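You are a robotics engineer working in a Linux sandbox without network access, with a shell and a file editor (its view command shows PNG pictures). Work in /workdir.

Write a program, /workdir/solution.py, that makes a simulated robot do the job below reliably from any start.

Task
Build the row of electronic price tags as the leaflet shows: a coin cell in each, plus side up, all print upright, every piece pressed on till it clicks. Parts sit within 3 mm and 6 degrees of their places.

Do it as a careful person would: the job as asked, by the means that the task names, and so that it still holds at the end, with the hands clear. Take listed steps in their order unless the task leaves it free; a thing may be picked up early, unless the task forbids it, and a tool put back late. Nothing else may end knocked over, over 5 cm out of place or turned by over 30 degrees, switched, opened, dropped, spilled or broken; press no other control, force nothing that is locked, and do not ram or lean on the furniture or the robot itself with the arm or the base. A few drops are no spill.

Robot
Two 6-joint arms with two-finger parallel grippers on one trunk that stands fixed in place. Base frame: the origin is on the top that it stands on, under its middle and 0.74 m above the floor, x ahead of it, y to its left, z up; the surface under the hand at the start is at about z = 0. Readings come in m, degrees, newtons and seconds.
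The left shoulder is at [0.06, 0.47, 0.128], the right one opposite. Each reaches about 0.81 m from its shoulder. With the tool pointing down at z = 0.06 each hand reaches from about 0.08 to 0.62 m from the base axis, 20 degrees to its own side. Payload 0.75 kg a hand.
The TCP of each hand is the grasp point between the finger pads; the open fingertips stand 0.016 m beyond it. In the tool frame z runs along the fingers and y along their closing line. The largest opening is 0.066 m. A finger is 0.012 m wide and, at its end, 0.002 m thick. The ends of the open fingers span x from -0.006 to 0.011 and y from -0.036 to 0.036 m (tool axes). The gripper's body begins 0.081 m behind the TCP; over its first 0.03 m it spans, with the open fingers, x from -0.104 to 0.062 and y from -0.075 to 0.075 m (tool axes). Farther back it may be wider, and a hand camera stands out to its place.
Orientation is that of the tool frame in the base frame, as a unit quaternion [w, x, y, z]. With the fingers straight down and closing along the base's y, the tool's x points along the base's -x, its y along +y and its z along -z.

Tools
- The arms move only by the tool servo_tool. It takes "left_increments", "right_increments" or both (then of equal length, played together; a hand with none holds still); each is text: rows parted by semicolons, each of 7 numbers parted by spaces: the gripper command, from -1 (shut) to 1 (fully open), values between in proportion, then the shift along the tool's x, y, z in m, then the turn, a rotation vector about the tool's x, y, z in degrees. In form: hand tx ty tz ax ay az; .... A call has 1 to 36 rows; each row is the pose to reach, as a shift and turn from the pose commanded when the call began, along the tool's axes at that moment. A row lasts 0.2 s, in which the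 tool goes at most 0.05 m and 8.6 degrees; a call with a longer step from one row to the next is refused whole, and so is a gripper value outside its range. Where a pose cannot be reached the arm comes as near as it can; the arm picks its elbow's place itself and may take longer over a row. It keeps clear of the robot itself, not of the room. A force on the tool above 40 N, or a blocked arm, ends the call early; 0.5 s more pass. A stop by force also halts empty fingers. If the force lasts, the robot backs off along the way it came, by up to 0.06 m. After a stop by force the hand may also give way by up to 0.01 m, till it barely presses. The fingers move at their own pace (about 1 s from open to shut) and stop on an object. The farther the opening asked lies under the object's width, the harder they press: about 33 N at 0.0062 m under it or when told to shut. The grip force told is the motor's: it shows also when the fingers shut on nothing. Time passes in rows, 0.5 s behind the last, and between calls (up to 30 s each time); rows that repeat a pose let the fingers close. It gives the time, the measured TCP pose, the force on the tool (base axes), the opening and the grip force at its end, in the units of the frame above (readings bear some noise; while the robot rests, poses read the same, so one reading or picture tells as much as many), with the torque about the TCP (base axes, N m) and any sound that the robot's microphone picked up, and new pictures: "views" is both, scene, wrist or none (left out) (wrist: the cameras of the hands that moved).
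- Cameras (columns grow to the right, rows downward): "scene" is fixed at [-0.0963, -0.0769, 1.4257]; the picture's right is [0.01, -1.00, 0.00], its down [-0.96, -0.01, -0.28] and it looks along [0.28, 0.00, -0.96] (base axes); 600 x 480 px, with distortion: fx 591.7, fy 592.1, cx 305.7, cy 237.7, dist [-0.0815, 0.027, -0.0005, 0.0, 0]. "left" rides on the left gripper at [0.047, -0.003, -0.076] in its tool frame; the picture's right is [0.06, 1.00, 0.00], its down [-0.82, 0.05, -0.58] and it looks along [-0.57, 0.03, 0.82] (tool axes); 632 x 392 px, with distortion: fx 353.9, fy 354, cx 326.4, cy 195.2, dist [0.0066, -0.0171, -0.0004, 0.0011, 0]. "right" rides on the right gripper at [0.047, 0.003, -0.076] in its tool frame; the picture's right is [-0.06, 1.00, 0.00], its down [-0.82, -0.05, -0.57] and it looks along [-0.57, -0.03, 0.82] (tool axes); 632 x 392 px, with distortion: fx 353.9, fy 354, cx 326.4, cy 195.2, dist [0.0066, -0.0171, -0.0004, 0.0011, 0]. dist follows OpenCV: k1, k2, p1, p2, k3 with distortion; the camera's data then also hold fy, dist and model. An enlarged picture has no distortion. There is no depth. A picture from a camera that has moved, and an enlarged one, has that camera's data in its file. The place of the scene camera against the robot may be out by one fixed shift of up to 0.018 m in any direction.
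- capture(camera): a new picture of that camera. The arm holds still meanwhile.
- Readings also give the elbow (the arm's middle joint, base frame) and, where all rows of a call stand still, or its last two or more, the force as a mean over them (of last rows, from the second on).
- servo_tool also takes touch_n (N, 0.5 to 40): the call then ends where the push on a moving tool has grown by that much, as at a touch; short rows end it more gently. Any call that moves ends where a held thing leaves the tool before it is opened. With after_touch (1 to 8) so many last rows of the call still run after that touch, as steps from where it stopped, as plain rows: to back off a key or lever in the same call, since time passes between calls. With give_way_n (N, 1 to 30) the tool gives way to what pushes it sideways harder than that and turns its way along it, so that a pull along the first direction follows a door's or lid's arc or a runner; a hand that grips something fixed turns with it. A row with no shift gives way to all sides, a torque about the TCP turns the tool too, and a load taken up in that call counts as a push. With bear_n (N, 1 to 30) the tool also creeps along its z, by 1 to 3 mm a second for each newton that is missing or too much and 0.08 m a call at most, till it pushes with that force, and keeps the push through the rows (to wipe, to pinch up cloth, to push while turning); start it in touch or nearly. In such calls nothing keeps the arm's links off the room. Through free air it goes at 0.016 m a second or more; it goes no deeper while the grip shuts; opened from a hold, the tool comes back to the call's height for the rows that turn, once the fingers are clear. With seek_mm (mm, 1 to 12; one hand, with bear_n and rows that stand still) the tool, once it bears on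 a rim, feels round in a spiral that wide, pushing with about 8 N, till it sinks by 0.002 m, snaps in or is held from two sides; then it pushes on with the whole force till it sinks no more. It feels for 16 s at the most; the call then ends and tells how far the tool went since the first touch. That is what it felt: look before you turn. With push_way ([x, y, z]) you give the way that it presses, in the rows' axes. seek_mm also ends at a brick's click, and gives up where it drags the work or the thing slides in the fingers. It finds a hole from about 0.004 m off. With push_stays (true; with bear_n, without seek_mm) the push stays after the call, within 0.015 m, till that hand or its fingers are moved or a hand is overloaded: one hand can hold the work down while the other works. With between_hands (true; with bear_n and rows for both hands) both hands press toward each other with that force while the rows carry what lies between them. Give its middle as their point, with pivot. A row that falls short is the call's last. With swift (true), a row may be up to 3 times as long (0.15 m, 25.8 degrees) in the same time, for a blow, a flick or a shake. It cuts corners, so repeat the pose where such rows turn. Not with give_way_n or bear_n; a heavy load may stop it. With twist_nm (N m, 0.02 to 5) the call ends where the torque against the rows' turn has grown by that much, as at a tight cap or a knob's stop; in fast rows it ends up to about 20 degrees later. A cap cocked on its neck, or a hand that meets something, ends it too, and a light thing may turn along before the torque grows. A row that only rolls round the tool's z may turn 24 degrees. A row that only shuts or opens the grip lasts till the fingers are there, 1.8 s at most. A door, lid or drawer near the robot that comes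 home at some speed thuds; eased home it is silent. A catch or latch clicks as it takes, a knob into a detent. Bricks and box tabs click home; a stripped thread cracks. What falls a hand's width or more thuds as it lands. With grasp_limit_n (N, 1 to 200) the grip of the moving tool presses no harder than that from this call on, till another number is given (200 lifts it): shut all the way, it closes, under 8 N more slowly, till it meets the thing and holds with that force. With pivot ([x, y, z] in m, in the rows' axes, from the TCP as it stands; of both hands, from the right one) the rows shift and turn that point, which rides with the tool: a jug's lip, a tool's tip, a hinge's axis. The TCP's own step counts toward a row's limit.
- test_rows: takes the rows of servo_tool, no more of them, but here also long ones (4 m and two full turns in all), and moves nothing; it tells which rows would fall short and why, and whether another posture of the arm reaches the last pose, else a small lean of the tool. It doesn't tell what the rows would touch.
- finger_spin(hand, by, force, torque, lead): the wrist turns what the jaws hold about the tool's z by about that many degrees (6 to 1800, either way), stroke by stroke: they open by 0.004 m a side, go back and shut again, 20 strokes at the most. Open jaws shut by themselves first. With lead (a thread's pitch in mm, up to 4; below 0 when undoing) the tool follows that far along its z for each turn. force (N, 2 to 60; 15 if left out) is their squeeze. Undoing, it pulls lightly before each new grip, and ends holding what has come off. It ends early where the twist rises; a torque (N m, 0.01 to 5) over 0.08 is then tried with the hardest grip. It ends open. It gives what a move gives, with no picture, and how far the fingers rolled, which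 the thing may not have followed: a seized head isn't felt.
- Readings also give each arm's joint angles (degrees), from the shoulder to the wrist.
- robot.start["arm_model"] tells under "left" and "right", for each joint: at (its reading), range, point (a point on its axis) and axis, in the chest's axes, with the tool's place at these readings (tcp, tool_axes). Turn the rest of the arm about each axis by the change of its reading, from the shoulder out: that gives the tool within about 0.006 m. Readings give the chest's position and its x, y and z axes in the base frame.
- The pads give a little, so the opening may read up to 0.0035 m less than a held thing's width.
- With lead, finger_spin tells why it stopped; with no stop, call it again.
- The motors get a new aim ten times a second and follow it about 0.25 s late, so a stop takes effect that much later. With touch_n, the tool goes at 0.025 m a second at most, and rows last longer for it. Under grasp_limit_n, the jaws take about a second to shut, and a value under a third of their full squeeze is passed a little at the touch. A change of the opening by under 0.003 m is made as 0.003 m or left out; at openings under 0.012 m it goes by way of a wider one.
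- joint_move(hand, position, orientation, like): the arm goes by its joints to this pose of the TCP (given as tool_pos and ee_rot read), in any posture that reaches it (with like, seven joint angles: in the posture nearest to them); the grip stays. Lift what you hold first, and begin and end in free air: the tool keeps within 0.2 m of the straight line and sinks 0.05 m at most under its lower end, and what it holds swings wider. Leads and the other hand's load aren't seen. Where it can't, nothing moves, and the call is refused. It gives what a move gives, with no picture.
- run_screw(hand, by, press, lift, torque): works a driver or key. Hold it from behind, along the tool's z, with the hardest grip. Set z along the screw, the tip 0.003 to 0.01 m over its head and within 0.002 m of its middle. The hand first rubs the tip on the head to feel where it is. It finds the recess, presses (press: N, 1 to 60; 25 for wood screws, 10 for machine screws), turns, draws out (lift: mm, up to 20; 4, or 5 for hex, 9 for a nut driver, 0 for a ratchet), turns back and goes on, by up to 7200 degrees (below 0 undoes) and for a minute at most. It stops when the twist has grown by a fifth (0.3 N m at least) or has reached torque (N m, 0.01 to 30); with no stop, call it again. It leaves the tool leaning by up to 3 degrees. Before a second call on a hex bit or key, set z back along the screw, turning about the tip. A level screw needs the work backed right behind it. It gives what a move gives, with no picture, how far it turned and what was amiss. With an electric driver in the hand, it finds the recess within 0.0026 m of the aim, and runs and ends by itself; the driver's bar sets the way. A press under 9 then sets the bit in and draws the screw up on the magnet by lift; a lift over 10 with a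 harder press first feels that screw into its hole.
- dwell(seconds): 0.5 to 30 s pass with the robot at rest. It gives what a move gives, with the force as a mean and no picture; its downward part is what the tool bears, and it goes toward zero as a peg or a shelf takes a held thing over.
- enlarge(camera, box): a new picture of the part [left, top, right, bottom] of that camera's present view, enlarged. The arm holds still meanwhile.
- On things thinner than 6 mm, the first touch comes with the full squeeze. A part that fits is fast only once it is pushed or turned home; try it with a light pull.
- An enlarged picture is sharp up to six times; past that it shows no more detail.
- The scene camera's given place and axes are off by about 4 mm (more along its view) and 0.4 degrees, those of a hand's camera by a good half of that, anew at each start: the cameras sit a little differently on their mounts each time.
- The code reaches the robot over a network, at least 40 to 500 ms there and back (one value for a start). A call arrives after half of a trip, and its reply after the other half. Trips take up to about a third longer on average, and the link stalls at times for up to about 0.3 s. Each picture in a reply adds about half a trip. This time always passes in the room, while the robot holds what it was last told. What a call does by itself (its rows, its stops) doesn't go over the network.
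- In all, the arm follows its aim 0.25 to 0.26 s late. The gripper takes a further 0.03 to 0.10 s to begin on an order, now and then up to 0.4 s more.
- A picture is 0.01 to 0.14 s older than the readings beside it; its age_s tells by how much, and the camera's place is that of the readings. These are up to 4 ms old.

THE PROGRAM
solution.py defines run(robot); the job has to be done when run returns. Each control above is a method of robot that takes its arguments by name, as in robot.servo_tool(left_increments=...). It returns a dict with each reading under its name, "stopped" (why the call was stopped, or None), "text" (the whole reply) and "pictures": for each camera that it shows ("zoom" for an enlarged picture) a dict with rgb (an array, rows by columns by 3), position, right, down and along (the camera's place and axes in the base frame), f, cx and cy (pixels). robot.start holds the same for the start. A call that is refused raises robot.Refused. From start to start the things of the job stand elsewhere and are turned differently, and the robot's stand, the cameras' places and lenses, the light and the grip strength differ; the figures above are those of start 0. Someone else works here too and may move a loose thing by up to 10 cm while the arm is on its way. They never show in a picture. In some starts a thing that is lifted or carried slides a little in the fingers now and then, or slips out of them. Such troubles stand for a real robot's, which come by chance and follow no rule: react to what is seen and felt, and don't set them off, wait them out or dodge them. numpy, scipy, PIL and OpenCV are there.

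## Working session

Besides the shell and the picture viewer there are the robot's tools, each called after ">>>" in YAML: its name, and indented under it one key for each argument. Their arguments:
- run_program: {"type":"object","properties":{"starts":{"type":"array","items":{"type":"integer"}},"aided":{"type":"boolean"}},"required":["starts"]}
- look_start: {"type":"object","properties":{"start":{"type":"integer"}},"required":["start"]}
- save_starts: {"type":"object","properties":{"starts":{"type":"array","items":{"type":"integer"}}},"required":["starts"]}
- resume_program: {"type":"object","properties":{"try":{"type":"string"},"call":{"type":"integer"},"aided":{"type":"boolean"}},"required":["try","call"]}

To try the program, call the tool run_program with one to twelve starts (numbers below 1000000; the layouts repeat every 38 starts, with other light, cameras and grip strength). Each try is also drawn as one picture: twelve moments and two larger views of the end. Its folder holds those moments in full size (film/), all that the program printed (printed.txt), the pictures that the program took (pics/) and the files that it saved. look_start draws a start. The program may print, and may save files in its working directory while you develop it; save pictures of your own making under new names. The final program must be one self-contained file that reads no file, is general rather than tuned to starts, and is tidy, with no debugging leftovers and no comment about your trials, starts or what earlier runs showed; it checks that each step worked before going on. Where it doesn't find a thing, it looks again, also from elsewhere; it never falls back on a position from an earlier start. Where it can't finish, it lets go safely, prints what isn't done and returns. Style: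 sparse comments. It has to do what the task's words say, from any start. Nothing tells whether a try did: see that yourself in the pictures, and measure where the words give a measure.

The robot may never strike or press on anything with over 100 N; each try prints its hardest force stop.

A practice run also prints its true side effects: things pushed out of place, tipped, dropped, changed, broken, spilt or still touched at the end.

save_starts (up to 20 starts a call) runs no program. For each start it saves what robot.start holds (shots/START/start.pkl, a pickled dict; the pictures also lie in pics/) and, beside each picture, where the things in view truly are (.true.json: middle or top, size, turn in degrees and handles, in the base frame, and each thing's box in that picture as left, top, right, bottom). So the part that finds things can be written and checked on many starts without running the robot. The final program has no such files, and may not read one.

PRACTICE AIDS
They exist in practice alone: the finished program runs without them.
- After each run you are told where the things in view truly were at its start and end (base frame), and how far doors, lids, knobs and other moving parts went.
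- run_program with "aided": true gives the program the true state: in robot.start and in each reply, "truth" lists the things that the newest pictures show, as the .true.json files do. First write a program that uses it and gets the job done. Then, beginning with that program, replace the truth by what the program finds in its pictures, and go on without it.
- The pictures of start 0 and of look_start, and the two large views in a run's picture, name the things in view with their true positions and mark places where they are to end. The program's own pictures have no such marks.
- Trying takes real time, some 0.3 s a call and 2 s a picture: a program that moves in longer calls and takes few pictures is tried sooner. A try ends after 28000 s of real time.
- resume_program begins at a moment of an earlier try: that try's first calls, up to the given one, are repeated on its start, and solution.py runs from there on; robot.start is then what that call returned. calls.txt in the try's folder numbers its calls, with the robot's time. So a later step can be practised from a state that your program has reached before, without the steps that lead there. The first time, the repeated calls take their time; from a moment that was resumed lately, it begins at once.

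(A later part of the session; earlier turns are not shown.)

```bash
cd /workdir; cat src/a_base.py src/b_models.py src/c_fit.py src/d_belief.py
```

```text
"""Builds the row of electronic price tags with two arms and their hand cameras."""
from itertools import product

import cv2
import numpy as np
from scipy import linalg, ndimage, special
from scipy.spatial.transform import Rotation

MM = 0.001
DEG = np.pi / 180
EX, EY, EZ = np.eye(3)
RNG = np.random.default_rng(0)
norm = np.linalg.norm


# ---------------------------------------------------------------- poses

def rot(v):
    return Rotation.from_rotvec(v).as_matrix()


def rotvec(R):
    return Rotation.from_matrix(R[:3, :3]).as_rotvec()


def rz(a):
    c, s = np.cos(a), np.sin(a)
    return np.array([[c, -s, 0], [s, c, 0], [0, 0, 1]])


def ry(a):
    c, s = np.cos(a), np.sin(a)
    return np.array([[c, 0, s], [0, 1, 0], [-s, 0, c]])


def pose(p=(0, 0, 0), R=None):
    T = np.eye(4)
    T[:3, 3] = p
    if R is not None:
        T[:3, :3] = R
    return T


def flat(x, y, z=0.0, yaw=0.0):
    return pose((x, y, z), rz(yaw))


def inv(T):
    return pose(-T[:3, :3].T @ T[:3, 3], T[:3, :3].T)


def apply(T, P):
    return np.asarray(P) @ T[:3, :3].T + T[:3, 3]


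def twist(x):
    return pose(x[:3], rot(x[3:]))


def offset(A, B):
    """Shift and turn from A to B in A's axes."""
    D = inv(A) @ B
    return np.r_[D[:3, 3], rotvec(D)]


def adjoint(T):
    """Maps a small motion in T's own axes to one in the outer axes."""
    A = np.zeros((6, 6))
    A[:3, :3] = A[3:, 3:] = T[:3, :3]
    A[:3, 3:] = np.cross(T[:3, 3], T[:3, :3].T).T
    return A


def raised(T, dz):
    return pose(EZ * dz) @ T


def yaw_of(T):
    return np.arctan2(T[1, 0], T[0, 0])


def tilt_of(T):
    return np.arccos(np.clip(T[2, 2], -1, 1))


HALF_TURN = flat(0, 0, 0, np.pi)


def first(items):
    return items[0]


def wrap(a):
    return (a + np.pi) % (2 * np.pi) - np.pi


def spread(xy, z, tilt, yaw):
    """Covariance of a pose from deviations in mm and degrees."""
    return np.diag([xy * MM, xy * MM, z * MM, tilt * DEG, tilt * DEG, yaw * DEG]) ** 2


def grid(xs, ys, z=0.0):
    return np.stack(np.meshgrid(xs, ys, z, indexing="ij"), -1)[:, :, 0]


# ---------------------------------------------------------------- shapes of the parts
# Part frame: origin under the middle, x to the row's right, y to the print's top. Sizes in mm.

COLOUR = {k: np.array(v, float) for k, v in dict(
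    wood=(180, 130, 82), mat=(60, 60, 57), stand=(88, 86, 82), paper=(215, 203, 185),
    rib=(140, 150, 182), floor=(118, 127, 156), white=(200, 192, 172), tray=(172, 164, 148),
    ring=(50, 48, 48), board=(38, 108, 52), chip=(38, 34, 32), gold=(215, 175, 75),
    screen=(185, 183, 163), header=(58, 56, 54), plus=(88, 86, 82), pink=(210, 70, 128),
    yellow=(220, 184, 48), orange=(215, 108, 42), green=(52, 135, 66), red=(180, 42, 36),
    black=(52, 51, 50), post=(34, 33, 32), star=(215, 150, 50), steel=(-1, -0.95, -0.87)).items()}
SHINES = (55, 190)  # steel mirrors the room: its colour is a negative share of either of these
SIDE_SHADE = 0.62


def box(x0, x1, y0, y1, z0, z1, colour):
    return np.array([x0, y0, z0]) * MM, np.array([x1, y1, z1]) * MM, None, colour


def tube(x, inner, outer, z0, z1, colour):
    return box(x - outer, x + outer, -outer, outer, z0, z1, colour)[:2] + (inner * MM, colour)


def frame(hx, hy, wall, z0, z1, colour):
    return [box(-hx, hx, hy - wall, hy, z0, z1, colour), box(-hx, hx, -hy, wall - hy, z0, z1, colour),
            box(-hx, wall - hx, -hy, hy, z0, z1, colour), box(hx - wall, hx, -hy, hy, z0, z1, colour)]


class Shape:
    """Upright boxes and tubes, with points along their edges; blurs only add colour."""

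    def __init__(self, solids, blurs=()):
        edges = [e for s in solids for e in self.edges_of(*s[:3])]
        self.sharp, self.blurs = solids, blurs
        self.solids = solids = [*solids, *blurs]
        self.lo = np.array([s[0] for s in solids])
        self.hi = np.array([s[1] for s in solids])
        self.colours = np.array([COLOUR[s[3]] for s in solids])
        self.size = self.hi.max(0) - self.lo.min(0)
        self.corners = np.array([(-1, -1, 0), (1, -1, 0), (1, 1, 0), (-1, 1, 0)]) * self.size / 2
        self.points = np.vstack([e[0] for e in edges])
        self.tangents = np.vstack([e[1] for e in edges])

    def with_part(self, kind, at):
        """This shape with a part fixed on it, less what the part hides. A cell has play, so it is a blur."""
        part = SHAPES[kind]
        sharp, blurs = ([s for s in own if (np.abs(np.array(s[:2]) - at)[:, :2] > part.size[:2] / 2 - MM).any()]
                        + [(lo + at, hi + at, *rest) for lo, hi, *rest in added]
                        for own, added in zip((self.sharp, self.blurs), ((), part.sharp[:1]) if kind == "cell" else (part.sharp, part.blurs)))
        return Shape(sharp, blurs)

    @staticmethod
    def edges_of(lo, hi, inner):
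        levels = (lo[2], hi[2]) if hi[2] - lo[2] > 1.2 * MM else (hi[2],)
        if inner is not None:
            a = np.arange(48) * np.pi / 24
            c, s, mid = np.cos(a), np.sin(a), (lo + hi) / 2
            for r in filter(None, (inner, (hi[0] - lo[0]) / 2)):
                for z in levels:
                    yield np.c_[mid[0] + r * c, mid[1] + r * s, z + 0 * a], np.c_[-s, c, 0 * a]
            return
        for k in range(3):
            n = int((hi[k] - lo[k]) / (1.7 * MM))
            if n < (4 if k == 2 else 2):
                continue
            along = np.linspace(lo[k], hi[k], n + 2)[1:-1]
            ends = [(lo[0], hi[0]), (lo[1], hi[1]), levels]
            ends[k] = (0,)
            for corner in [(x, y, z) for x in ends[0] for y in ends[1] for z in ends[2]]:
                t = np.eye(3)[k]
                yield corner + along[:, None] * t, np.tile(t, (n, 1))

    def cast(self, origin, rays):
        """Distance and colour of each ray's first hit; inf where it misses."""
        rays = np.where(np.abs(rays) < 1e-9, 1e-9, rays)
        best, colour = np.full(len(rays), np.inf), np.zeros((len(rays), 3))
        recip = 1 / rays.T
        for (lo, hi, inner, _), tint in zip(self.solids, self.colours):
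            a, b = (lo - origin)[:, None] * recip, (hi - origin)[:, None] * recip
            near, far = np.minimum(a, b), np.maximum(a, b)
            enter, leave = near.max(0), far.min(0)
            if inner is not None:
                o, d2 = (origin - (lo + hi) / 2)[:2], (rays[:, :2] ** 2).sum(1)
                mid = -(rays[:, :2] @ o) / d2
                miss2 = o @ o - mid ** 2 * d2
                half, hole = (np.sqrt(np.maximum(r * r - miss2, 0) / d2) for r in ((hi[0] - lo[0]) / 2, inner))
                enter, leave = np.maximum(near[2], mid - half), np.minimum(far[2], mid + half)
                enter = np.where(np.abs(enter - mid) < hole, mid + hole, enter)
            hit = (enter < leave) & (enter > 0) & (enter < best)
            best[hit] = enter[hit]
            colour[hit] = tint * np.where(enter[hit] > near[2][hit], SIDE_SHADE, 1.0)[:, None]
        return best, colour


RAIL_FLOOR, CELL_SEAT, FRONT_SEAT, RING_X, STAND_PLATE, STAND_TOP = 4.0, 3.0, 9.0, -12.0, 5.0, 13.5
TAG_X, STOP_X, CELL_X = (-135.0, -57.0, 57.0, 135.0), (-185.0, 185.0), (-75.0, -25.0, 25.0, 75.0)
RIB_X = [side * x for x in (18, 96, 174, 196) for side in (-1, 1)]
FRONTS = ("orange", "green", "red", "black")
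SHAPES = {
    "rail": Shape([box(-198.6, 198.6, -22.1, 22.1, 0, 3.65, "floor"),
                   box(-198.6, 198.6, 20.2, 22.5, 3.65, 6.3, "rib"), box(-198.6, 198.6, -22.5, -20.2, 3.65, 6.3, "rib")]
                  + [box(x - 2.1, x + 2.1, -20.2, 20.2, 3.65, 6, "rib") for x in RIB_X]),
    "back": Shape(frame(36, 19, 2, 0, 10.75, "white")
                  + [box(-34, 34, -17, 17, 0, 2, "tray"), tube(RING_X, 12.9, 15.05, 2, 5.6, "ring"),
                     tube(RING_X, 0, 12.91, 2, 3, "white"), box(-19, -5, -2.45, 2.45, 2.5, 3.1, "gold"),
                     box(5.35, 33.45, -15.1, 15.1, 2, 3.8, "board"), box(13.6, 24.15, -5.35, 4.9, 3.8, 3.9, "chip")]),
    "cell": Shape([tube(0, 0, 12.07, 0.4, 4.8, "steel"),
                   box(-4.8, 4.8, 1.8, 4.5, 4.8, 5, "plus"), box(-1.35, 1.35, -1.7, 8, 4.8, 5, "plus")]),
    "stand": Shape([box(-100, 100, -20, 20, 0, STAND_PLATE, "stand")] + [tube(x, 0, 8.5, STAND_PLATE, STAND_TOP, "post") for x in CELL_X]),
    "flag": Shape([box(-14.8, 14.8, -18.8, 18.8, 0.4, 15.5, "pink"), box(-14.1, 14.1, 15.3, 17.8, 15.5, 15.6, "white")],
                  [tube(0, 0, 10.5, 15.5, 15.6, "star")]),
    "stop": Shape([box(-7.55, 7.55, -18.55, 18.55, 0.4, 15.3, "yellow")]),
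    **{colour: Shape([box(-35.95, 35.95, -18.85, 18.85, 2, 8.5, colour), box(-33.2, 33.2, -16.2, 16.2, 0, 2, colour),
                      box(-30.1, 30.1, -14.6, 5.75, 8.2, 8.6, "screen"), box(-30.1, 30.1, 5.75, 14.55, 8.2, 8.6, "header")])
       for colour in FRONTS},
}


def family(kind):
    return FRONTS if kind in FRONTS else (kind,)


def from_above(shape, P):
    """Heights and colours of the shape over these points; the height is -inf beside it."""
    far, colour = shape.cast(EZ * 100, P - EZ * 100)
    return 100 - 100 * far, np.maximum(colour, -SHINES[1] * colour)


# ---------------------------------------------------------------- fitting shapes to a picture

TIP = np.array([0.003, 0, 0.016])
# One finger's outline in the tool frame, y counted from its pad.
FINGER = np.array([[-13, 0, -52], [-1.9, 0, 16], [8.3, 0, 16], [8.5, 2, 16], [13.7, 24.7, -19.5],
                   [17, 26, -19.5], [17, 90, -19.5], [-13, 90, -52]]) * MM


def finger_outlines(gap):
    return [(FINGER + EY * gap / 2) * (1, side, 1) for side in (1, -1)]


class View:
    """A hand camera's picture. Poses in it are in the tool frame."""

    def __init__(self, picture, mount, gap):
        self.rgb = picture["rgb"].astype(np.float32)
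        self.f = np.array([picture["f"], picture.get("fy", picture["f"])])
        self.centre = np.array([picture["cx"], picture["cy"]])
        self.dist = np.array(picture.get("dist", np.zeros(5)), float)
        self.gap = gap
        self.sharp = cv2.GaussianBlur(self.rgb, (0, 0), 0.7)
        self.soft = cv2.GaussianBlur(self.rgb, (0, 0), 2.5)
        self.set_mount(mount)

    def set_mount(self, mount):
        self.mount, self.to_camera = mount, inv(mount)
        hidden = np.zeros(self.rgb.shape[:2], np.uint8)
        for outline in finger_outlines(self.gap):
            Q = apply(self.to_camera, outline)
            cv2.fillPoly(hidden, [np.int32(Q[:, :2] / Q[:, 2:] * self.f + self.centre)], 1)
        hidden[[0, -1]] = hidden[:, [0, -1]] = 1
        self.clear = cv2.distanceTransform(1 - hidden, cv2.DIST_L2, 3)

    def project(self, P):
        Q = apply(self.to_camera, P)
        z = np.maximum(Q[..., 2], 1e-3)
        x, y = np.clip(Q[..., 0] / z, -1.5, 1.5), np.clip(Q[..., 1] / z, -1.5, 1.5)
        k1, k2, p1, p2, k3 = self.dist
        r2 = x * x + y * y
        k = 1 + r2 * (k1 + r2 * (k2 + r2 * k3))
        return np.stack([x * k + 2 * p1 * x * y + p2 * (r2 + 2 * x * x),
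                         y * k + p1 * (r2 + 2 * y * y) + 2 * p2 * x * y], -1) * self.f + self.centre

    @staticmethod
    def read(image, uv):
        return cv2.remap(image, uv.astype(np.float32), None, cv2.INTER_LINEAR)

    def sees(self, uv, margin=4):
        u = np.clip(uv[..., 0], 0, self.clear.shape[1] - 1).astype(int)
        v = np.clip(uv[..., 1], 0, self.clear.shape[0] - 1).astype(int)
        return self.clear[v, u] > margin


def contrast(a, b):
    return 2 * (a - b) / (a + b + 16)


def visible_edges(view, shape, T, others=()):
    """Edge points that show, with the colour steps expected across them over wood and over the mat."""
    P, t = apply(T, shape.points), shape.tangents @ T[:3, :3].T
    eye = view.mount[:3, 3]
    far = norm(P - eye, axis=1)
    ray = (P - eye) / far[:, None]
    across = np.cross(ray, t)
    length = norm(across, axis=1)
    index = np.flatnonzero(view.sees(view.project(P)) & (far < 0.55) & (length > 0.3) & (RNG.random(len(P)) < length * 0.16 / far + 0.15))
    P, far, ray, across = P[index], far[index], ray[index], across[index] / length[index, None]
    rays = np.vstack([ray + across * px / view.f[0] for px in (0.05, -0.05, 1.5, -1.5)])
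    depth, colour = shape.cast(apply(inv(T), eye), rays @ T[:3, :3])
    depth, colour = depth.reshape(4, -1), colour.reshape(4, -1, 3)
    keep = (np.abs(depth[:2].min(0) - far) < 0.5 * MM) & (np.abs(colour[0] - colour[1]).sum(1) > 0.5)
    P, index, across, ray, far = P[keep], index[keep], across[keep], ray[keep], far[keep]
    depth, colour, keep = depth[2:, keep], colour[2:, keep], np.ones(len(P), bool)
    rays = np.vstack([ray + across * px / view.f[0] for px in (1.5, -1.5, 4, -4)])
    for other, To in others:
        hit, tint = other.cast(apply(inv(To), eye), rays @ To[:3, :3])
        hit, tint = hit.reshape(4, -1), tint.reshape(4, -1, 3)
        keep &= hit[2:].min(0) > far - 2.5 * MM
        colour, depth = np.where((hit[:2] < depth)[..., None], tint[:2], colour), np.minimum(depth, hit[:2])
    steps = []
    for ground in ("wood", "mat"):
        for shine in SHINES if (colour < 0).any() else SHINES[:1]:
            sides = np.where(np.isinf(depth)[..., None], COLOUR[ground] * 0.85, np.maximum(colour, -shine * colour))
            steps.append(contrast(sides[0], sides[1]))
    steps = np.stack(steps, 1)
    keep &= norm(steps, axis=2).max(1) > 0.15
    return shape.points[index[keep]], shape.tangents[index[keep]], across[keep] @ T[:3, :3], steps[keep]


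class Edges:
    """How well the picture shows each expected edge, at offsets along the edge's normal."""

    def __init__(self, view, T, points, tangents, across, steps, reach):
        P, R = apply(T, points), T[:3, :3]
        self.uv = uv = view.project(P)
        moves = np.stack([view.project(P + R[:, k] * 1e-5) - uv for k in range(3)], -1) / 1e-5
        along = np.einsum("nik,nk->ni", moves, tangents)
        along /= norm(along, axis=1)[:, None]
        normal = np.c_[-along[:, 1], along[:, 0]]
        pull = np.einsum("ni,nik->nk", normal, moves)
        sign = np.sign((pull * across).sum(1))[:, None]
        self.normal, pull = normal * sign, pull * sign
        self.J = np.c_[pull, np.cross(points, pull)]
        self.reach = reach
        grid = uv[:, None] + np.arange(-reach - 1, reach + 2)[:, None] * self.normal[:, None]
        line = sum(view.read(view.sharp, grid + k * along[:, None]) for k in (-2, 0, 2)) / 3
        slope = line[:, 2:] - line[:, :-2]
        level = view.read(view.soft, grid[:, 1:-1]) + 8
        size = norm(steps, axis=2) + 1e-6
        way = steps / size[..., None]
        step = slope / level
        match = np.einsum("nkc,ngc->nkg", step, way)
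        stray = np.sqrt(np.maximum((step ** 2).sum(2)[..., None] - match ** 2, 0))
        score = np.clip(match - 0.6 * stray, 0, None) / (0.18 * size[:, None] + 0.03)
        ground = score.argmax(2)[..., None]
        self.score = np.tanh(score.max(2)) * view.sees(grid[:, 1:-1], 3)
        self.raw = np.take_along_axis(np.einsum("nkc,ngc->nkg", slope, way), ground, 2)[..., 0]

    def peaks(self):
        a, b, c = self.raw[:, :-2], self.raw[:, 1:-1], self.raw[:, 2:]
        is_peak = (b > a) & (b >= c)
        place = np.arange(1 - self.reach, self.reach) + 0.5 * (c - a) / np.where(is_peak, 2 * b - a - c, np.inf)
        return place, self.score[:, 1:-1] * is_peak

    def search(self, root):
        """The best small motion by ever narrower random draws; root is the prior's square root."""
        A, rows = self.J @ root, np.arange(len(self.J))
        drawn, width = np.zeros((1, 6)), np.eye(6) * 1.2
        for count, blur in ((1500, 0.16), (700, 0.1), (500, 0.06), (400, 0.04), (300, 0.02)):
            table = ndimage.maximum_filter1d(self.score, 1 + 2 * int(blur * self.reach), axis=1)
            table = ndimage.gaussian_filter1d(table, 0.7 + blur * self.reach / 2, axis=1)
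            table[:, [0, -1]] = 0
            x = np.vstack([drawn, drawn[RNG.integers(len(drawn), size=count)] + RNG.normal(size=(count, 6)) @ width])
            k = np.clip(np.rint(x @ A.T).astype(int) + self.reach, 0, 2 * self.reach)
            value = table[rows, k].mean(1) - 0.004 * (x ** 2).sum(1)
            drawn = x[np.argsort(-value)[:20]]
            width = np.linalg.cholesky(np.linalg.inv(A.T @ A / len(A) / (blur * self.reach / 2.5) ** 2 + 4 * np.eye(6))).T
        return root @ drawn[0]

    def refine(self, prior, mean):
        place, weight = self.peaks()
        x = np.zeros(6)
        for sigma in (2.2, 1.6, 1.2, 0.9, 0.8, 0.7):
            near = weight * np.exp(-0.5 * ((place - (self.J @ x)[:, None]) / sigma) ** 2)
            total = near.sum(1) + 1e-9
            w = total / (total + 0.15) / 2.0
            info, pull = self.J.T @ (self.J * w[:, None]), self.J.T @ (w * (near * place).sum(1) / total)
            x = np.linalg.solve(info + prior, pull + prior @ mean)
        self.found = (weight * (np.abs(place - (self.J @ x)[:, None]) < 1.5)).max(1) > 0.25
        return x, info, pull - info @ x


class Fit:
    """Pose of a shape in a view, near a guess of known covariance; wider adds to that about the middle of what shows."""

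    def __init__(self, view, shape, guess, cov, wider=np.zeros((6, 6)), others=()):
        self.T, self.quality, self.count = guess, 0.0, 0
        for stage in range(4):
            if stage < 3:
                seen = visible_edges(view, shape, self.T, others)
            if len(seen[0]) < 12:
                self.quality = 0.0
                return
            middle = adjoint(pose(seen[0].mean(0)))
            if stage == 0:
                cov = cov + middle @ wider @ middle.T
                root, few = np.linalg.cholesky(cov), [a[::1 + len(a) // 400] for a in seen]
                reach = 2.5 * norm(Edges(view, self.T, *few, 2).J @ root, axis=1).mean()
                x = Edges(view, self.T, *few, int(np.clip(reach, 8, 70))).search(root)
            else:
                self.edges = Edges(view, self.T, *seen, 7)
                x, info, pull = self.edges.refine(np.linalg.inv(cov), offset(self.T, guess))
                crosswise = self.edges.found[np.abs(seen[1][:, 1]) > 0.7]
                self.quality = min(self.edges.found.mean(), 0.15 + (crosswise.sum() + 3) / (len(crosswise) + 3))
                self.count = len(seen[0])
            self.T = self.T @ twist(x)
        cov = np.linalg.inv(info + np.linalg.inv(spread(50, 50, 50, 50)))
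        ray, extent = seen[0].mean(0) - apply(inv(self.T), view.mount[:3, 3]), np.ptp(seen[0], axis=0).max()
        # The errors along one long edge don't average out.
        self.rest, self.noise = cov @ pull, cov * np.clip(extent / 0.05, 1, 4) + middle @ spread(0.15, 0.15, 0, 0.15) @ middle.T
        self.depth_noise = middle @ spread(0, 0, 0.4, 0) @ middle.T
        self.depth_noise[:3, :3] += np.outer(ray, ray) * (norm(ray) / view.f[0] / min(shape.size.max(), 0.07)) ** 2


def top_of(view, kind, G):
    """The colours seen at points all over a part's top, its own colours there, and which of them show."""
    shape = SHAPES[kind]
    P = grid(*(np.linspace(-0.47, 0.47, n) * size for n, size in zip((30, 30), shape.size))).reshape(-1, 3)
    height, colours = from_above(shape, P)
    uv = view.project(apply(G, P + np.maximum(height, 0)[:, None] * EZ))
    return view.read(view.sharp, uv[None])[0], colours, view.sees(uv) & (height > 0) & (norm(P, axis=1) < (0.0105 if kind == "cell" else 1))


def likeness(view, kind, G):
    def blur(values):
        return cv2.GaussianBlur(np.float32(values).reshape(30, 30), (0, 0), 3).ravel()

    seen, own, shown = top_of(view, kind, G)
    if kind == "cell":  # only the plus sign stands out from what the steel mirrors
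        shades = (np.log(colours.mean(1) + 8) * shown for colours in (seen, own))
        seen, own = (shade - blur(shade) / (blur(shown) + 1e-6) for shade in shades)
    return np.corrcoef(seen[shown].ravel(), own[shown].ravel())[0, 1] if shown.mean() > 0.3 else 0.0


def edge_match(view, kind, G):
    seen = visible_edges(view, SHAPES[kind], G)
    return Edges(view, G, *seen, 2).score.max(1).mean() if len(seen[0]) > 12 else np.nan


def uprightness(view, kind, G):
    """Above 0 if the part lies as G says, below 0 if half a turn round. Glare belies colours more than edges."""
    seen, own, shown = top_of(view, kind, G)
    both = shown & shown[::-1]
    seen, own = (seen - seen[::-1])[both], (own - own[::-1])[both]
    by_edges = np.nan_to_num(edge_match(view, kind, G) - edge_match(view, kind, G @ HALF_TURN))
    return 3 * by_edges + 0.3 * np.sum(seen * own) / (norm(seen) * norm(own) + 3e4)


def hue_errors(view, G):
    """How ill each front's colour, with any glare, explains the frame seen round a screen."""
    seen, own, shown = top_of(view, FRONTS[0], G)
    rim, screen = (seen[shown & (own == COLOUR[name]).all(1)] for name in (FRONTS[0], "screen"))
    if min(len(rim), len(screen)) < 25:
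        return 0.0
    ratio = (np.median(rim, axis=0) + 1) / (np.percentile(screen, 75, axis=0) + 1)
    glare = np.geomspace(25, 900, 24)[:, None] - 40
    errors = [ratio - (COLOUR[name] + glare) / (COLOUR["screen"] + glare) for name in FRONTS]
    return np.min(np.std(errors, axis=2) + 0.15 * np.abs(np.mean(errors, axis=2)), axis=1)


def roundness(view, G):
    """How well a cell's outline shows round the origin of G."""
    uv = view.project(apply(G, np.array([np.outer(np.arange(10.8, 13.5, 0.4) * MM, rz(a)[:, 0]) for a in np.arange(48) * np.pi / 24])))
    shade = np.log(view.read(view.sharp, uv).mean(2) + 8)
    return np.sum(np.tanh(4 * np.abs(shade[:, 2:] - shade[:, :-2]).max(1)) * view.sees(uv).all(1))


def cell_shift(view, G):
    """How far a cell whose plus sign shows in a tag lies from the holder at G, or None."""
    bar, half, aside, top, step = 1.35 * MM, 4.8 * MM, 3.15 * MM, 4.8 * MM, 0.25 * MM
    P, square = grid(np.arange(-96, 161) * step, np.arange(-96, 97) * step, top), grid(*[np.arange(-24, 25) * step] * 2)
    uv, centres, best = view.project(apply(G, P)), P[24:-24, 24:-24].reshape(-1, 3), (0.0,)
    shown = cv2.blur(np.float32(view.sees(uv)), (41, 41))[24:-24, 24:-24] > 0.9
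    shade = np.log(view.read(view.sharp, uv).mean(2) + 8)
    shade -= cv2.GaussianBlur(shade, (0, 0), 6)
    for yaw in np.arange(-45, 45) * DEG if shown.any() else ():
        Q = np.sort(np.abs(square @ rz(yaw))[..., :2])
        cross = np.float32(special.expit(np.maximum(Q[..., 0] - bar, Q[..., 1] - half) / (0.2 * MM)))
        score = shown * cv2.matchTemplate(shade, cross - cv2.GaussianBlur(cross, (0, 0), 6), cv2.TM_CCOEFF_NORMED)
        best = max(best, (score.max(), yaw, *centres[score.argmax(), :2]))
    trace("   plus", round(best[0], 2))
    if best[0] < 0.58:
        return None
    # The sign lies off the cell's middle, toward any one of its four arms.
    middles = [best[2:] - rz(yaw)[:2, 1] * aside for yaw in best[1] + np.arange(4) * np.pi / 2]
    return max(middles, key=lambda at: roundness(view, G @ flat(*at, top)))


# ---------------------------------------------------------------- what is known of the things and the arms

class Belief:
    """One Kalman filter over the arms' own errors and the poses of all things."""

    def __init__(self):
        self.P, self.members = np.zeros((0, 0)), []

    def add(self, member, cov):
        member.index = np.arange(len(self.P), len(self.P) + len(cov))
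        self.P = linalg.block_diag(self.P, cov)
        self.members.append(member)

    def rows(self, *blocks):
        H = np.zeros((6, len(self.P)))
        for index, block in blocks:
            H[:, index] += block
        return H

    def spread(self, H):
        return H @ self.P @ H.T

    def assign(self, index, H, noise):
        """The errors at index become H times all errors, plus noise."""
        cross = H @ self.P
        self.P[index], self.P[:, index] = cross, cross.T
        self.P[np.ix_(index, index)] = cross @ H.T + noise

    def loosen(self, index, noise):
        self.P[np.ix_(index, index)] += noise

    def surprise(self, H, residual, noise):
        return residual @ np.linalg.solve(self.spread(H) + noise, residual)

    def update(self, H, residual, noise):
        cross = self.P @ H.T
        gain = np.linalg.solve(H @ cross + noise, cross.T).T
        self.P -= gain @ cross.T
        self.P = (self.P + self.P.T) / 2
        step = gain @ residual
        for member in self.members:
            member.correct(step[member.index])


class Thing:
    """T is in the base frame, or in the frame of its carrier: an arm's tool or another thing."""

    def __init__(self, belief, kind, T, cov, carrier=None):
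        self.belief, self.kind, self.shape, self.T, self.carrier = belief, kind, SHAPES[kind], T, carrier
        self.merit, self.upright, self.hues = 0.0, 0.1, np.zeros(len(FRONTS))
        self.shifts, self.seekers = 0, []
        belief.add(self, cov)

    def correct(self, step):
        self.T = self.T @ twist(step)

    @property
    def pose(self):
        return self.T if self.carrier is None else self.carrier.pose @ self.T

    def turn_round(self):
        self.T, self.upright = self.T @ HALF_TURN, -self.upright
        self.belief.assign(self.index, self.belief.rows((self.index, adjoint(HALF_TURN))), 0)

    def recognise(self, view, G):
        """Adds a view's say on its colour and on which way up its print lies."""
        weight = min(1, 0.15 / norm(G[:3, 3] - view.mount[:3, 3]))
        if self.kind != "stop":
            self.upright += weight * uprightness(view, self.kind, G)
        if self.kind in FRONTS:
            self.hues += weight * hue_errors(view, G)
            self.kind = FRONTS[self.hues.argmin()]
            self.shape = SHAPES[self.kind]

    def settle(self):
        if self.upright < 0:
            self.turn_round()

    def near(self, point, distance):
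        return norm(np.maximum(np.abs(apply(inv(self.pose), point)) - self.shape.size / 2, 0)[:2]) < distance

    def slopes(self):
        H = self.belief.rows((self.index, np.eye(6)))
        return H if self.carrier is None else H + adjoint(inv(self.T)) @ self.carrier.slopes()

    def seen_from(self, other):
        G = inv(other.pose) @ self.pose
        return G, self.slopes() - adjoint(inv(G)) @ other.slopes()

    def hand_over(self, carrier, noise):
        self.T, H = (self.pose, self.slopes()) if carrier is None else self.seen_from(carrier)
        self.carrier = carrier
        self.belief.assign(self.index, H, noise)

    def centre(self):
        """The jaws hold a part midway between them."""
        H = self.T[1:2, :3] @ self.belief.rows((self.index, np.eye(6)))[:3]
        self.belief.update(H, -self.T[1:2, 3], (0.3 * MM) ** 2)

    def reset(self, T, cov):
        self.T = T
        self.belief.assign(self.index, self.belief.rows(), cov)
```

```bash
cd /workdir; cat src/e_arm.py src/f_room.py src/g_find.py
```

```text
# ---------------------------------------------------------------- the arms

OPEN = 0.066
PAD_END = 0.0015  # the pads touch this much sooner than the nominal fingertips


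def grip_for(gap):
    return float(np.clip(2 * gap / OPEN - 1, -1, 1))


class Mishap(Exception):
    """A step went wrong, and the job may go on once the arm is free."""


class Linkage:
    LOW = np.array([-170, -100, 16, -170, -100, -172]) * DEG
    HIGH = np.array([170, 68, 175, 170, 123, 172]) * DEG

    def __init__(self, start, hand):
        model = start["arm_model"][hand]
        points = np.array(model["point"] + [model["tcp"]])[[1, 3, 5, 7]]
        links = np.diff(points, axis=0)
        self.shoulder = points[0] + start["chest position"]
        self.upper, self.fore, self.hand = norm(links, axis=1)
        self.crank = np.arctan2(np.cross(EZ, links[0]) @ model["axis"][1], links[0, 2]) - model["at"][1] * DEG

    def chain(self, q):
        """Tool pose, and a point and the direction of each joint's axis."""
        waist = rz(q[0])
        forearm = waist @ ry(q[1] + q[2])
        rolled = forearm @ rz(q[3])
        R = rolled @ ry(q[4]) @ rz(q[5])
        elbow = self.shoulder + waist @ ry(q[1] + self.crank)[:, 2] * self.upper
        wrist = elbow + forearm[:, 2] * self.fore
        return (pose(wrist + R[:, 2] * self.hand, R), np.array([self.shoulder] * 2 + [elbow] + [wrist] * 3),
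                np.array([EZ, waist[:, 1], waist[:, 1], forearm[:, 2], rolled[:, 1], R[:, 2]]))

    def forward(self, q):
        return self.chain(q)[0]

    def jacobian(self, q):
        """Motion of the tool in its own axes for each joint."""
        T, points, axes = self.chain(q)
        return np.c_[np.cross(axes, T[:3, 3] - points) @ T[:3, :3], axes @ T[:3, :3]].T

    def inverse(self, T):
        w = T[:3, 3] - T[:3, 2] * self.hand - self.shoulder
        d, a, b = norm(w), self.upper, self.fore
        bend = np.arccos(np.clip((d * d - a * a - b * b) / (2 * a * b), -1, 1))
        lift = np.arctan2(np.hypot(w[0], w[1]), w[2]) - np.arctan2(b * np.sin(bend), a + b * np.cos(bend))
        waist = np.arctan2(w[1], w[0])
        W = (rz(waist) @ ry(lift + bend)).T @ T[:3, :3]
        return np.array([waist, lift - self.crank, bend + self.crank, np.arctan2(W[1, 2], W[0, 2]),
                         np.arccos(np.clip(W[2, 2], -1, 1)), np.arctan2(W[2, 1], -W[2, 0])])

    def sweep(self, q0, q1):
        """Joint rows between two postures, with the TCP on an arc round the shoulder."""
        ends = [self.forward(q)[:3, 3] - self.shoulder for q in (q0, q1)]
        a, b = (np.array([np.arctan2(p[1], p[0]), np.hypot(p[0], p[1]), p[2]]) for p in ends)
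        turn = norm(self.jacobian((q0 + q1) / 2)[3:] @ (q1 - q0))
        count = int(max(norm((b - a) * (max(a[1], b[1]), 1, 1)) / 0.036, turn / (7 * DEG))) + 1
        rows = []
        for t in np.linspace(0, 1, count + 1)[1:]:
            T, (turn, reach, height) = self.forward(q0 + (q1 - q0) * t), a + (b - a) * t
            T[:3, 3] = self.shoulder + rz(turn) @ (reach, 0, height)
            rows.append(self.inverse(T))
        return rows


class Arm:
    """Its errors are fixed joint offsets, play that changes as it moves, and the camera's seat."""
    OFFSET = np.array([1.0, 0.8, 0.8, 2.0, 1.5, 3.0]) * DEG
    PLAY = np.array([0.2, 0.2, 0.25, 0.3, 0.3, 0.3]) * DEG
    FRICTION = np.array([0.27, 0.7, 0.35, 0.12, 0.15, 0.22]) * DEG
    STIFFNESS = np.array([43, 265, 227, 14, 37, 10.0])

    def __init__(self, robot, hand, belief):
        self.robot, self.hand, self.belief = robot, hand, belief
        self.side = 1 if hand == "left" else -1
        self.link = Linkage(robot.start, hand)
        self.offsets, self.play, self.q = np.zeros(6), np.zeros(6), None
        self.held, self.held_width, self.touching, self.astray = None, 0.0, False, True
        self.clicks = self.touches = 0
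        picture = robot.start["pictures"][hand]
        axes = Rotation.from_matrix(np.c_[picture["right"], picture["down"], picture["along"]]).as_matrix()
        self.mount = pose(-EZ * PAD_END) @ inv(self.read_pose(robot.start)) @ pose(picture["position"], axes)
        seat = adjoint(self.mount) @ spread(1.7, 2.5, 0.2, 0.2) @ adjoint(self.mount).T
        belief.add(self, linalg.block_diag(np.diag(self.OFFSET ** 2), np.diag(self.PLAY ** 2), seat))
        self.note(robot.start)
        self.aim, self.grip = self.q, 1.0
        self.lag = np.array([self.FRICTION, -self.FRICTION]) + np.array([0, 0.2, 0.55, 0, -0.1, 0]) * DEG

    def correct(self, step):
        self.offsets, self.play = self.offsets + step[:6], self.play + step[6:12]
        self.mount = twist(step[12:]) @ self.mount

    @property
    def error(self):
        return self.offsets + self.play

    @property
    def pose(self):
        return self.link.forward(self.q + self.error)

    def slopes(self):
        J = self.link.jacobian(self.q + self.error)
        return self.belief.rows((self.index[:6], J), (self.index[6:12], J))

    def read_pose(self, reply):
        turn = Rotation.from_quat(np.roll(reply[self.hand + "_ee_rot"], -1))
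        return pose(reply[self.hand + "_tool_pos"], turn.as_matrix())

    def note(self, reply):
        q = self.link.inverse(self.read_pose(reply))
        if self.q is not None:
            moved = np.abs(q - self.q)
            keep = np.exp(-(moved + 0.05 * moved.sum()) / (12 * DEG))
            self.play = self.play * keep
            index = self.index[6:12]
            self.belief.assign(index, self.belief.rows((index, np.diag(keep))), np.diag(self.PLAY ** 2 * (1 - keep ** 2)))
        self.q, self.reply, self.gap = q, reply, reply[self.hand + "_finger_gap"]
        self.listen(reply)

    def listen(self, reply):
        heard = " ".join(line for line in reply["text"].splitlines() if line.startswith("heard"))
        self.clicks += ("snap" in heard or "click" in heard) - ("pop" in heard)

    @property
    def slipped(self):
        return self.held is not None and self.gap < self.held_width * 0.7

    def sync(self, lift):
        """Rises a little by a move after which the commanded pose is known; a stretched arm also draws in."""
        here = self.link.forward(self.q)
        inward = (self.link.shoulder - here[:3, 3]) * (1, 1, 0)
        goals = [pose(inward * share + EZ * lift) @ here for share in np.linspace(0, 0.1, 11)]
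        T = next((T for T in goals if self.link.inverse(T)[2] > 25 * DEG), goals[-1])
        turn = np.roll(Rotation.from_matrix(T[:3, :3]).as_quat(), 1)
        self.note(self.robot.joint_move(hand=self.hand, position=T[:3, 3].tolist(), orientation=turn.tolist(),
                                        like=list(self.reply[self.hand + "_joint angles"])))
        self.aim, self.astray, self.touching = self.link.inverse(T), False, False

    def rows_for(self, aims):
        start = self.link.forward(self.aim)
        rows = [np.r_[self.grip, offset(start, self.link.forward(q)) / np.repeat([1, DEG], 3)] for q in aims]
        return {self.hand + "_increments": ";".join(" ".join(f"{v:.6f}" for v in row) for row in rows)}

    def servo(self, aims, grip=None, **options):
        """Plays rows of commanded joint angles; False if it was stopped."""
        self.grip = self.grip if grip is None else grip
        for first in range(0, len(aims), 36):
            chunk = aims[first:first + 36]
            self.note(self.robot.servo_tool(**self.rows_for(chunk), **options))
            self.aim = self.q if self.reply["stopped"] else chunk[-1]
            if self.slipped or "out of reach" in self.reply["text"] or self.reply["stopped"] and not self.touching:
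                self.astray = True
                raise Mishap("the part slipped" if self.slipped else "the arm was held up")
            if self.reply["stopped"]:
                return False
        return True

    def aim_for(self, q, way=0):
        """The command that brings the joints to q against weight and friction, moving that way."""
        reach = norm((self.link.chain(q)[1][3] - self.link.shoulder)[:2])
        return q - self.lag.mean(0) + way * (self.lag[0] - self.lag[1]) / 2 - np.eye(6)[1] * 1.9 * DEG * reach

    def follow(self, path, grip=None):
        """Moves along rows of joint readings."""
        aims, slack, way, before = [], self.q, np.zeros(6), self.q
        for q in path:
            slack = np.clip(slack, q - 0.1 * DEG, q + 0.1 * DEG)
            way = (q - slack) / (0.1 * DEG)
            aims.append(self.aim_for(q, way))
        if not self.servo(self.subdivided(aims + [aims[-1], self.aim_for(path[-1])]), grip):
            return False
        miss = np.clip(self.q - path[-1], -0.7 * DEG, 0.7 * DEG)
        if not self.touching:
            self.lag += 0.3 * miss * np.array([way < -0.9, way > 0.9]) * (np.abs(self.q - before) > 0.05 * DEG)
        return True

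    def push(self, q, force):
        """Leans on what lies under the tool with about this force (base axes), from the posture q."""
        torque = self.link.jacobian(q)[:3].T @ (self.link.forward(q)[:3, :3].T @ force)
        aim = self.aim_for(q, np.clip(torque, -1, 1)) + torque / self.STIFFNESS
        return self.servo(self.subdivided(list(np.linspace(self.aim, aim, 6)[1:]) + [aim] * 3))

    def set_gap(self, gap):
        return self.servo([self.aim], grip=grip_for(gap))

    def subdivided(self, aims):
        rows, last = [], self.aim
        for q in aims:
            step = offset(self.link.forward(last), self.link.forward(q))
            count = int(max(norm(step[:3]) / 0.045, norm(step[3:]) / (8 * DEG))) + 1
            rows += list(np.linspace(last, q, count + 1)[1:])
            last = q
        return rows

    def joints_for(self, T):
        return self.link.inverse(T) - self.error

    def straight(self, T, step=0.02, **options):
        start = self.pose
        change = offset(start, T)
        count = int(max(norm(change[:3]) / step, norm(change[3:]) / (5 * DEG))) + 1
        return self.follow([self.joints_for(start @ twist(change * t)) for t in np.linspace(0, 1, count + 1)[1:]], **options)

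    def view(self):
        reply = self.robot.capture(camera=self.hand)
        self.listen(reply)
        return View(reply["pictures"][self.hand], self.mount, self.gap)


# ---------------------------------------------------------------- keeping clear of the room

MAP_STEP = 0.003
MAP_X, MAP_Y = np.arange(-0.15, 0.72, MAP_STEP), np.arange(-0.75, 0.75, MAP_STEP)
BOARD_TOP, BOARD_SLOPE = 0.265, np.tan(18 * DEG)
# Balls round the gripper: centre in the tool frame, and radius.
GRIPPER = np.array([(x, y, z, r) for z in (-0.09, -0.12) for x, y, r in (
    (-0.094, 0.02, 0.01), (-0.094, -0.02, 0.01), (-0.06, 0, 0.025), (0.052, 0.02, 0.012), (0.052, -0.02, 0.012),
    (0, 0.06, 0.02), (0, -0.06, 0.02))] + [(0.005, y, -0.02, 0.01) for y in (-0.045, 0.045)] + [(0, 0, -0.16, 0.045)])
# The same for the robot's own guard, which keeps the gripper off the arm's base.
HULL = np.array([(x, side * y, z, r) for side in (1, -1) for x, y, z, r in (
    (1, 36, -30, 10), (17, 54, -70, 0), (-81, 31, -115, 1), (-95, 30, -154, 2), (45, 3, -83, 4), (44, 33, -118, 3),
    (-4, 46, -87, 18), (-12, 0, -151, 30))]) * MM


def cells_of(P):
    index = np.rint((P[..., :2] - (MAP_X[0], MAP_Y[0])) / MAP_STEP).astype(int)
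    return np.clip(index[..., 0], 0, len(MAP_X) - 1), np.clip(index[..., 1], 0, len(MAP_Y) - 1)


def paint(mask, thing, value):
    cv2.fillConvexPoly(mask.view(np.uint8), np.int32(cells_of(apply(thing.pose, thing.shape.corners)))[::-1].T.copy(), value)


class Room:
    """Boards that lean back behind the work, side walls, the mast and the arms' bases."""

    def __init__(self, shoulders):
        self.shoulders = shoulders
        self.front = np.full(len(MAP_Y), 0.36)
        self.sides = [shoulders[1][1] - 0.15, shoulders[0][1] + 0.15]
        self.bare = np.zeros((len(MAP_X), len(MAP_Y)), bool)

    def learn(self, wood, things):
        """The room reaches as far as the table's top and the things on it were seen."""
        labels = ndimage.label(ndimage.binary_opening(wood, iterations=2))[0]
        self.bare = labels == np.bincount(labels.ravel(), minlength=2)[1:].argmax() + 1
        table = self.bare.copy()
        for thing in things:
            paint(table, thing, 1)
        far = ndimage.maximum_filter1d((table * MAP_X[:, None]).max(0), 7)
        self.front = np.maximum(ndimage.minimum_filter1d(far, 21), 0.36)
        wide = MAP_Y[table.sum(0) > 20]
        self.sides = [np.min(wide - 0.01, initial=-0.6), np.max(wide + 0.01, initial=0.6)]

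    def clearance(self, arm, q):
        T, points, _ = arm.link.chain(q)
        shoulder, elbow, wrist = points[[0, 2, 3]]
        corner = shoulder + rz(q[0]) @ ry(q[1])[:, 2] * arm.link.upper * np.cos(arm.link.crank)
        x, y, z = np.vstack([apply(T, GRIPPER[:, :3]), wrist, (2 * wrist + elbow) / 3, corner]).T
        radius = np.r_[GRIPPER[:, 3], 0.045, 0.04, 0.04]
        board = np.maximum((np.interp(y, MAP_Y, self.front) + z * BOARD_SLOPE - x) * 0.95, z - BOARD_TOP)
        room = np.min([board, y - self.sides[0], self.sides[1] - y, np.hypot(x, y) - 0.025], axis=0) - radius
        hull = apply(T, HULL[:, :3])
        out = norm(hull[:, :2] - shoulder[:2], axis=1)
        base = (np.minimum(np.maximum(out - 0.127, hull[:, 2] - 0.086), out - 0.06) - HULL[:, 3]).min() - 0.007
        return min(room.min(), 1.5 * base, 4 * base, (z - radius)[:14].min() - 0.015)

    def ease(self, arm, T):
        """How well the tool can work at T: 0 at best, below -3 not at all."""
        q = arm.link.inverse(T)
        margin = np.minimum(q - arm.link.LOW, arm.link.HIGH - q).min()
        if margin < 7 * DEG or abs(q[3]) > 80 * DEG or abs(q[0]) > 120 * DEG:
            return -9.0
        return -max(0, 1 - self.clearance(arm, q) / 0.03) * 2 - max(0, 1 - (q[2] / DEG - 23) / 22)

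    def route(self, arm, goal):
        """Joint rows to the goal, by way of points nearer the base where the direct sweep is tight."""
        link, start, best = arm.link, arm.q + arm.error, None

        def drawn(q, by):
            T = link.forward(q)
            out = (T[:3, 3] - link.shoulder) * (1, 1, 0)
            T[:3, 3] += out * (np.clip(0.31, norm(out) - by, norm(out) + by) / norm(out) - 1)
            return link.inverse(T)

        enough = min(0.025, self.clearance(arm, start) - 0.002, self.clearance(arm, goal) - 0.002)
        for first, last in ((0, 0), (0.05, 0), (0, 0.05), (0.06, 0.06), (0.12, 0.03), (0.03, 0.12), (0.12, 0.12), (0.3, 0.3)):
            vias = [start] + [drawn(q, by) for q, by in ((start, first), (goal, last)) if by] + [goal]
            rows = [q for a, b in zip(vias, vias[1:]) for q in link.sweep(a, b)]
            room = min(self.clearance(arm, q) for q in rows)
            if best is None or room > best[0] + 0.002:
                best = room, rows
            if room > enough:
                break
        return [q - arm.error for q in best[1]]


# ---------------------------------------------------------------- finding things on the table

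WOOD_WEIGHT = 280


def plan_view(view, tool, height):
    """The picture laid on the map, and how near (0 to 1) each cell is seen."""
    fine = [(axis[:, None] + np.array([-0.25, 0.25]) * MAP_STEP).ravel() for axis in (MAP_X, MAP_Y)]
    Q = apply(inv(tool), grid(*fine, height))
    uv, local = view.project(Q), apply(view.to_camera, Q)
    near = np.clip(1 - norm(local, axis=2) / 0.62, 0, 1) * view.sees(uv) * (local[..., 2] > 0.03)
    image = cv2.resize(view.read(view.sharp, uv), (len(MAP_Y), len(MAP_X)), interpolation=cv2.INTER_AREA)
    return image, np.minimum.reduce([near[i::2, j::2] for i in (0, 1) for j in (0, 1)])


def grounds(image, seen):
    """Where the plan view shows wood, and where the mat's dark grey or the rail's blue."""
    logs = np.log(image + 8)
    tint = logs[..., :2] - logs[..., 1:]
    woody = seen & (norm(tint - (0.33, 0.45), axis=2) < 0.24)
    typical = np.median(tint[woody], axis=0) if woody.any() else np.array([0.33, 0.45])
    along, across = tint @ typical / (typical @ typical), tint @ (typical[::-1] * (1, -1)) / norm(typical)
    level = np.median(logs[woody, 0]) if woody.any() else 5.0
    grey = (norm(tint, axis=2) < 0.3) & (logs[..., 0] < level - 0.3)
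    return seen & (abs(along - 1) < 0.42) & (abs(across) < 0.08), seen & (grey | (along < -0.1) & (abs(across) < 0.2))


def templates(group):
    """Top views of a group of (shape, pose) on wood and on the mat."""
    counts = 2 * np.rint(group[0][0].size[:2] / 2 / MAP_STEP + 1.5).astype(int) + 1
    P = grid(*((np.arange(3 * n) - (3 * n - 1) / 2) * MAP_STEP / 3 for n in counts))
    for ground in ("wood", "mat"):
        image = np.tile(np.r_[COLOUR[ground], WOOD_WEIGHT * (ground == "wood")], (P[..., 0].size, 1))
        for shape, T in group:
            height, colour = from_above(shape, apply(inv(T), P.reshape(-1, 3)))
            image[height > -1] = np.pad(colour[height > -1], ((0, 0), (0, 1)))
        yield cv2.GaussianBlur(np.float32(image.reshape(counts[0], 3, counts[1], 3, 4).mean((1, 3))), (0, 0), 1)


def matches(image, wood, seen, groups, yaws, least):
    """(score, name, pose) where a template fits the plan view, the best first."""
    if seen.sum() < 100:
        return []
    cells = np.argwhere(seen)
    patterns = {name: list(templates(group)) for name, group in groups.items()}
    image = np.dstack([image, WOOD_WEIGHT * wood])
    image = cv2.GaussianBlur(np.where(seen[..., None], image, np.median(image[seen], axis=0)), (0, 0), 0.7)
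    image = np.dstack([image, seen]).astype(np.float32)
    found = []
    for yaw in yaws:
        R = rz(yaw)[:2, :2]
        turned = cells @ R
        lo = turned.min(0) - 3
        size = np.int32(turned.max(0) + 4 - lo)
        picture = cv2.warpAffine(image, np.c_[R[::-1, ::-1], (R @ lo)[::-1]], tuple(size[::-1]), flags=cv2.WARP_INVERSE_MAP | 1)
        colours = np.ascontiguousarray(picture[..., :4])
        for name, group in patterns.items():
            h, w = group[0].shape[:2]
            if h > size[0] or w > size[1]:
                continue
            whole = cv2.blur(picture[..., 4], (w, h))[h // 2:size[0] - h // 2, w // 2:size[1] - w // 2] > 0.8
            for flip in (1,) if name in ("stop", "cell", "stand") else (1, -1):
                score = np.max([cv2.matchTemplate(colours, p[::flip, ::flip].copy(), cv2.TM_CCOEFF_NORMED) for p in group], 0) * whole
                for i, j in np.argwhere((score > least) & (score == cv2.dilate(score, np.ones((9, 9))))):
                    x, y = R @ (lo + (i + h // 2, j + w // 2)) * MAP_STEP + (MAP_X[0], MAP_Y[0])
                    found.append((score[i, j], name, flat(x, y, 0, yaw + np.pi * (flip < 0))))
    return sorted(found, key=first, reverse=True)


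def outline(shape, margin):
    corners = shape.corners + np.sign(shape.corners) * margin
    return np.vstack(np.linspace(corners, np.roll(corners, 1, 0), 6, endpoint=False))


def among(kind, T, parts):
    """Whether one of these (kind, pose) is a like part that lies alike."""
    reach, parallel = (0.015, -1) if kind == "cell" else (0.018, 0.9)
    return any(other in family(kind) and norm((T - U)[:2, 3]) < reach and abs(T[:, 0] @ U[:, 0]) > parallel for other, U in parts)


def lookalikes(view, tool, kinds, fallen):
    """(kind, pose, whether it is near the point fallen) for each place that has a part's colours."""
    image, near = plan_view(view, tool, 0.01)
    seen = near > 0.1
    wood, dark = grounds(image, seen)
    ground = wood | dark | ~seen
    groups = {kind: [(SHAPES[kind], np.eye(4))] for kind in kinds}
    rims = {kind: (outline(SHAPES[kind], -0.3 * SHAPES[kind].size[:2].min()), outline(SHAPES[kind], 0.009)) for kind in kinds}
    for _, kind, T in matches(image, wood, seen, groups, np.arange(12) * 15 * DEG, 0.55 if fallen is None else 0.4):
        anyhow = fallen is not None and norm(T[:2, 3] - fallen[:2]) < 0.11
        inner, outer = (cells_of(apply(T, rim)) for rim in rims[kind])
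        if wood[inner].mean() <= 0.35 and (anyhow or ground[inner].mean() <= 0.8 and ground[outer].mean() >= 0.75):
            yield kind, raised(T, 0.01 - 0.8 * SHAPES[kind].size[2]), anyhow


def discs(view, tool, centres):
    """Poses, at some of these centres, where a cell's outline shows best. A leaning cell may mirror any colour."""
    shade = np.log(view.sharp + 8)
    slope = cv2.Sobel(shade, -1, 1, 0) + 1j * cv2.Sobel(shade, -1, 0, 1)
    grain = (slope ** 2).sum(2) / ((np.abs(slope) ** 2).sum(2) + 0.1) * (view.clear > 3)
    middle, *moved = (view.project(apply(inv(tool), centres + step)) @ (1, 1j) for step in np.vstack([0 * EZ, np.eye(3) * MM]))
    slopes, ring = (np.array(moved) - middle).T, np.array([12 * rz(a)[:, 0] for a in np.arange(24) * 15 * DEG])
    rays = apply(tool, view.mount[:3, 3]) - centres
    turns = np.array([rz(a) @ ry(tilt * DEG) for tilt, n in ((0, 1), (28, 10), (44, 14), (60, 16)) for a in np.arange(n) * 2 * np.pi / n])
    scores = (turns[:, :, 2] @ rays.T > 0.5 * norm(rays, axis=1)) * 1.0
    for R, score in zip(turns, scores):
        rim = slopes @ R @ ring.T
        along, at = np.roll(rim, 6, axis=1), middle[:, None] + rim + (0.5 + 0.5j)
        seen = grain[np.clip(at.imag, 0, len(grain) - 1).astype(int), np.clip(at.real, 0, len(grain.T) - 1).astype(int)]
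        score *= -(seen * along.conj() / along).real.mean(1) * (0.7 + 0.3 * R[2, 2])
    for _ in range(12):
        turn, k = np.unravel_index(scores.argmax(), scores.shape)
        if scores[turn, k] > 0.45:
            trace("      disc", centres[k].round(3), round(scores[turn, k], 2), round(tilt_of(turns[turn]) / DEG))
            yield "cell", pose(centres[k], turns[turn]) @ pose(-4.8 * MM * EZ), True
        scores[np.ix_(turns[:, :, 2] @ turns[turn, :, 2] > 0.85, norm(centres - centres[k], axis=1) < 0.012)] = 0


def detect(view, tool, kinds, seated, fallen):
    """(kind, fit) of loose parts in a view. Round the point fallen they may lie on other things, and tilted."""
    found, tried, taken = [], [], []
    guesses = list(lookalikes(view, tool, kinds, fallen))
    if fallen is not None and "cell" in kinds:
        centres = fallen * (1, 1, 0) + grid(*[np.arange(-0.1, 0.1, 1.5 * MM)] * 2, 0.014).reshape(-1, 3)
        P = apply(inv(tool), centres)
        centres = centres[view.sees(view.project(P)) & (norm(P - view.mount[:3, 3], axis=1) < 0.25)]
        for kind, T in seated:
            centres = centres[(np.abs(apply(inv(T), centres)) > SHAPES[kind].size / 2)[:, :2].any(1)]
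        guesses[:0] = discs(view, tool, centres) if len(centres) else []
    for kind, T, anyhow in guesses:
        if len(tried) > 30 or any(norm((T[:3, 3] - p)[:2]) < 0.028 for p in taken) or among(kind, T, tried) and not tilt_of(T):
            continue
        tried.append((kind, T))
        G = inv(tool) @ T
        ray = apply(inv(G), view.mount[:3, 3])
        cov = spread(2, 1, 12 if anyhow else 3, 20 if kind == "cell" else 6)
        cov[:3, :3] += np.outer(ray, ray) * ((0.012 if anyhow else 0.008) / norm(ray)) ** 2
        turns = [flat(0, 0, 0, a) for a in np.linspace(0, 2 * np.pi, {"stop": 1, "cell": 6}.get(kind, 2), endpoint=False)]
        fits = [Fit(view, SHAPES[kind], G @ turn, adjoint(turn).T @ cov @ adjoint(turn)) for turn in turns]
        alike, kind, fit = max(((likeness(view, k, fit.T), k, fit) for k in family(kind) for fit in fits), key=lambda c: c[0] + c[2].quality)
        trace("     try", kind, T[:3, 3].round(3), round(tilt_of(T) / DEG), round(fit.quality, 2), round(alike, 2), fit.count, round(tilt_of(tool @ fit.T) / DEG))
        if among(kind, tool @ fit.T, seated):
            continue
        fit.merit, fit.anyhow = alike + fit.quality - 0.2 * tilt_of(tool @ fit.T) * (kind == "cell"), anyhow
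        good = {"cell": fit.quality > 0.72 and fit.merit > 1.25, "back": fit.quality > 0.6}.get(kind, fit.quality > 0.8 and alike > 0.75)
        if good and fit.count > 25:
            found.append((kind, fit))
            taken += [apply(tool, fit.T[:3, 3])] * (kind != "cell")
    return [(kind, fit) for kind, fit in found if not any(
        other.merit > fit.merit and norm((other.T - fit.T)[:3, 3]) < 0.02 for _, other in found)]
```

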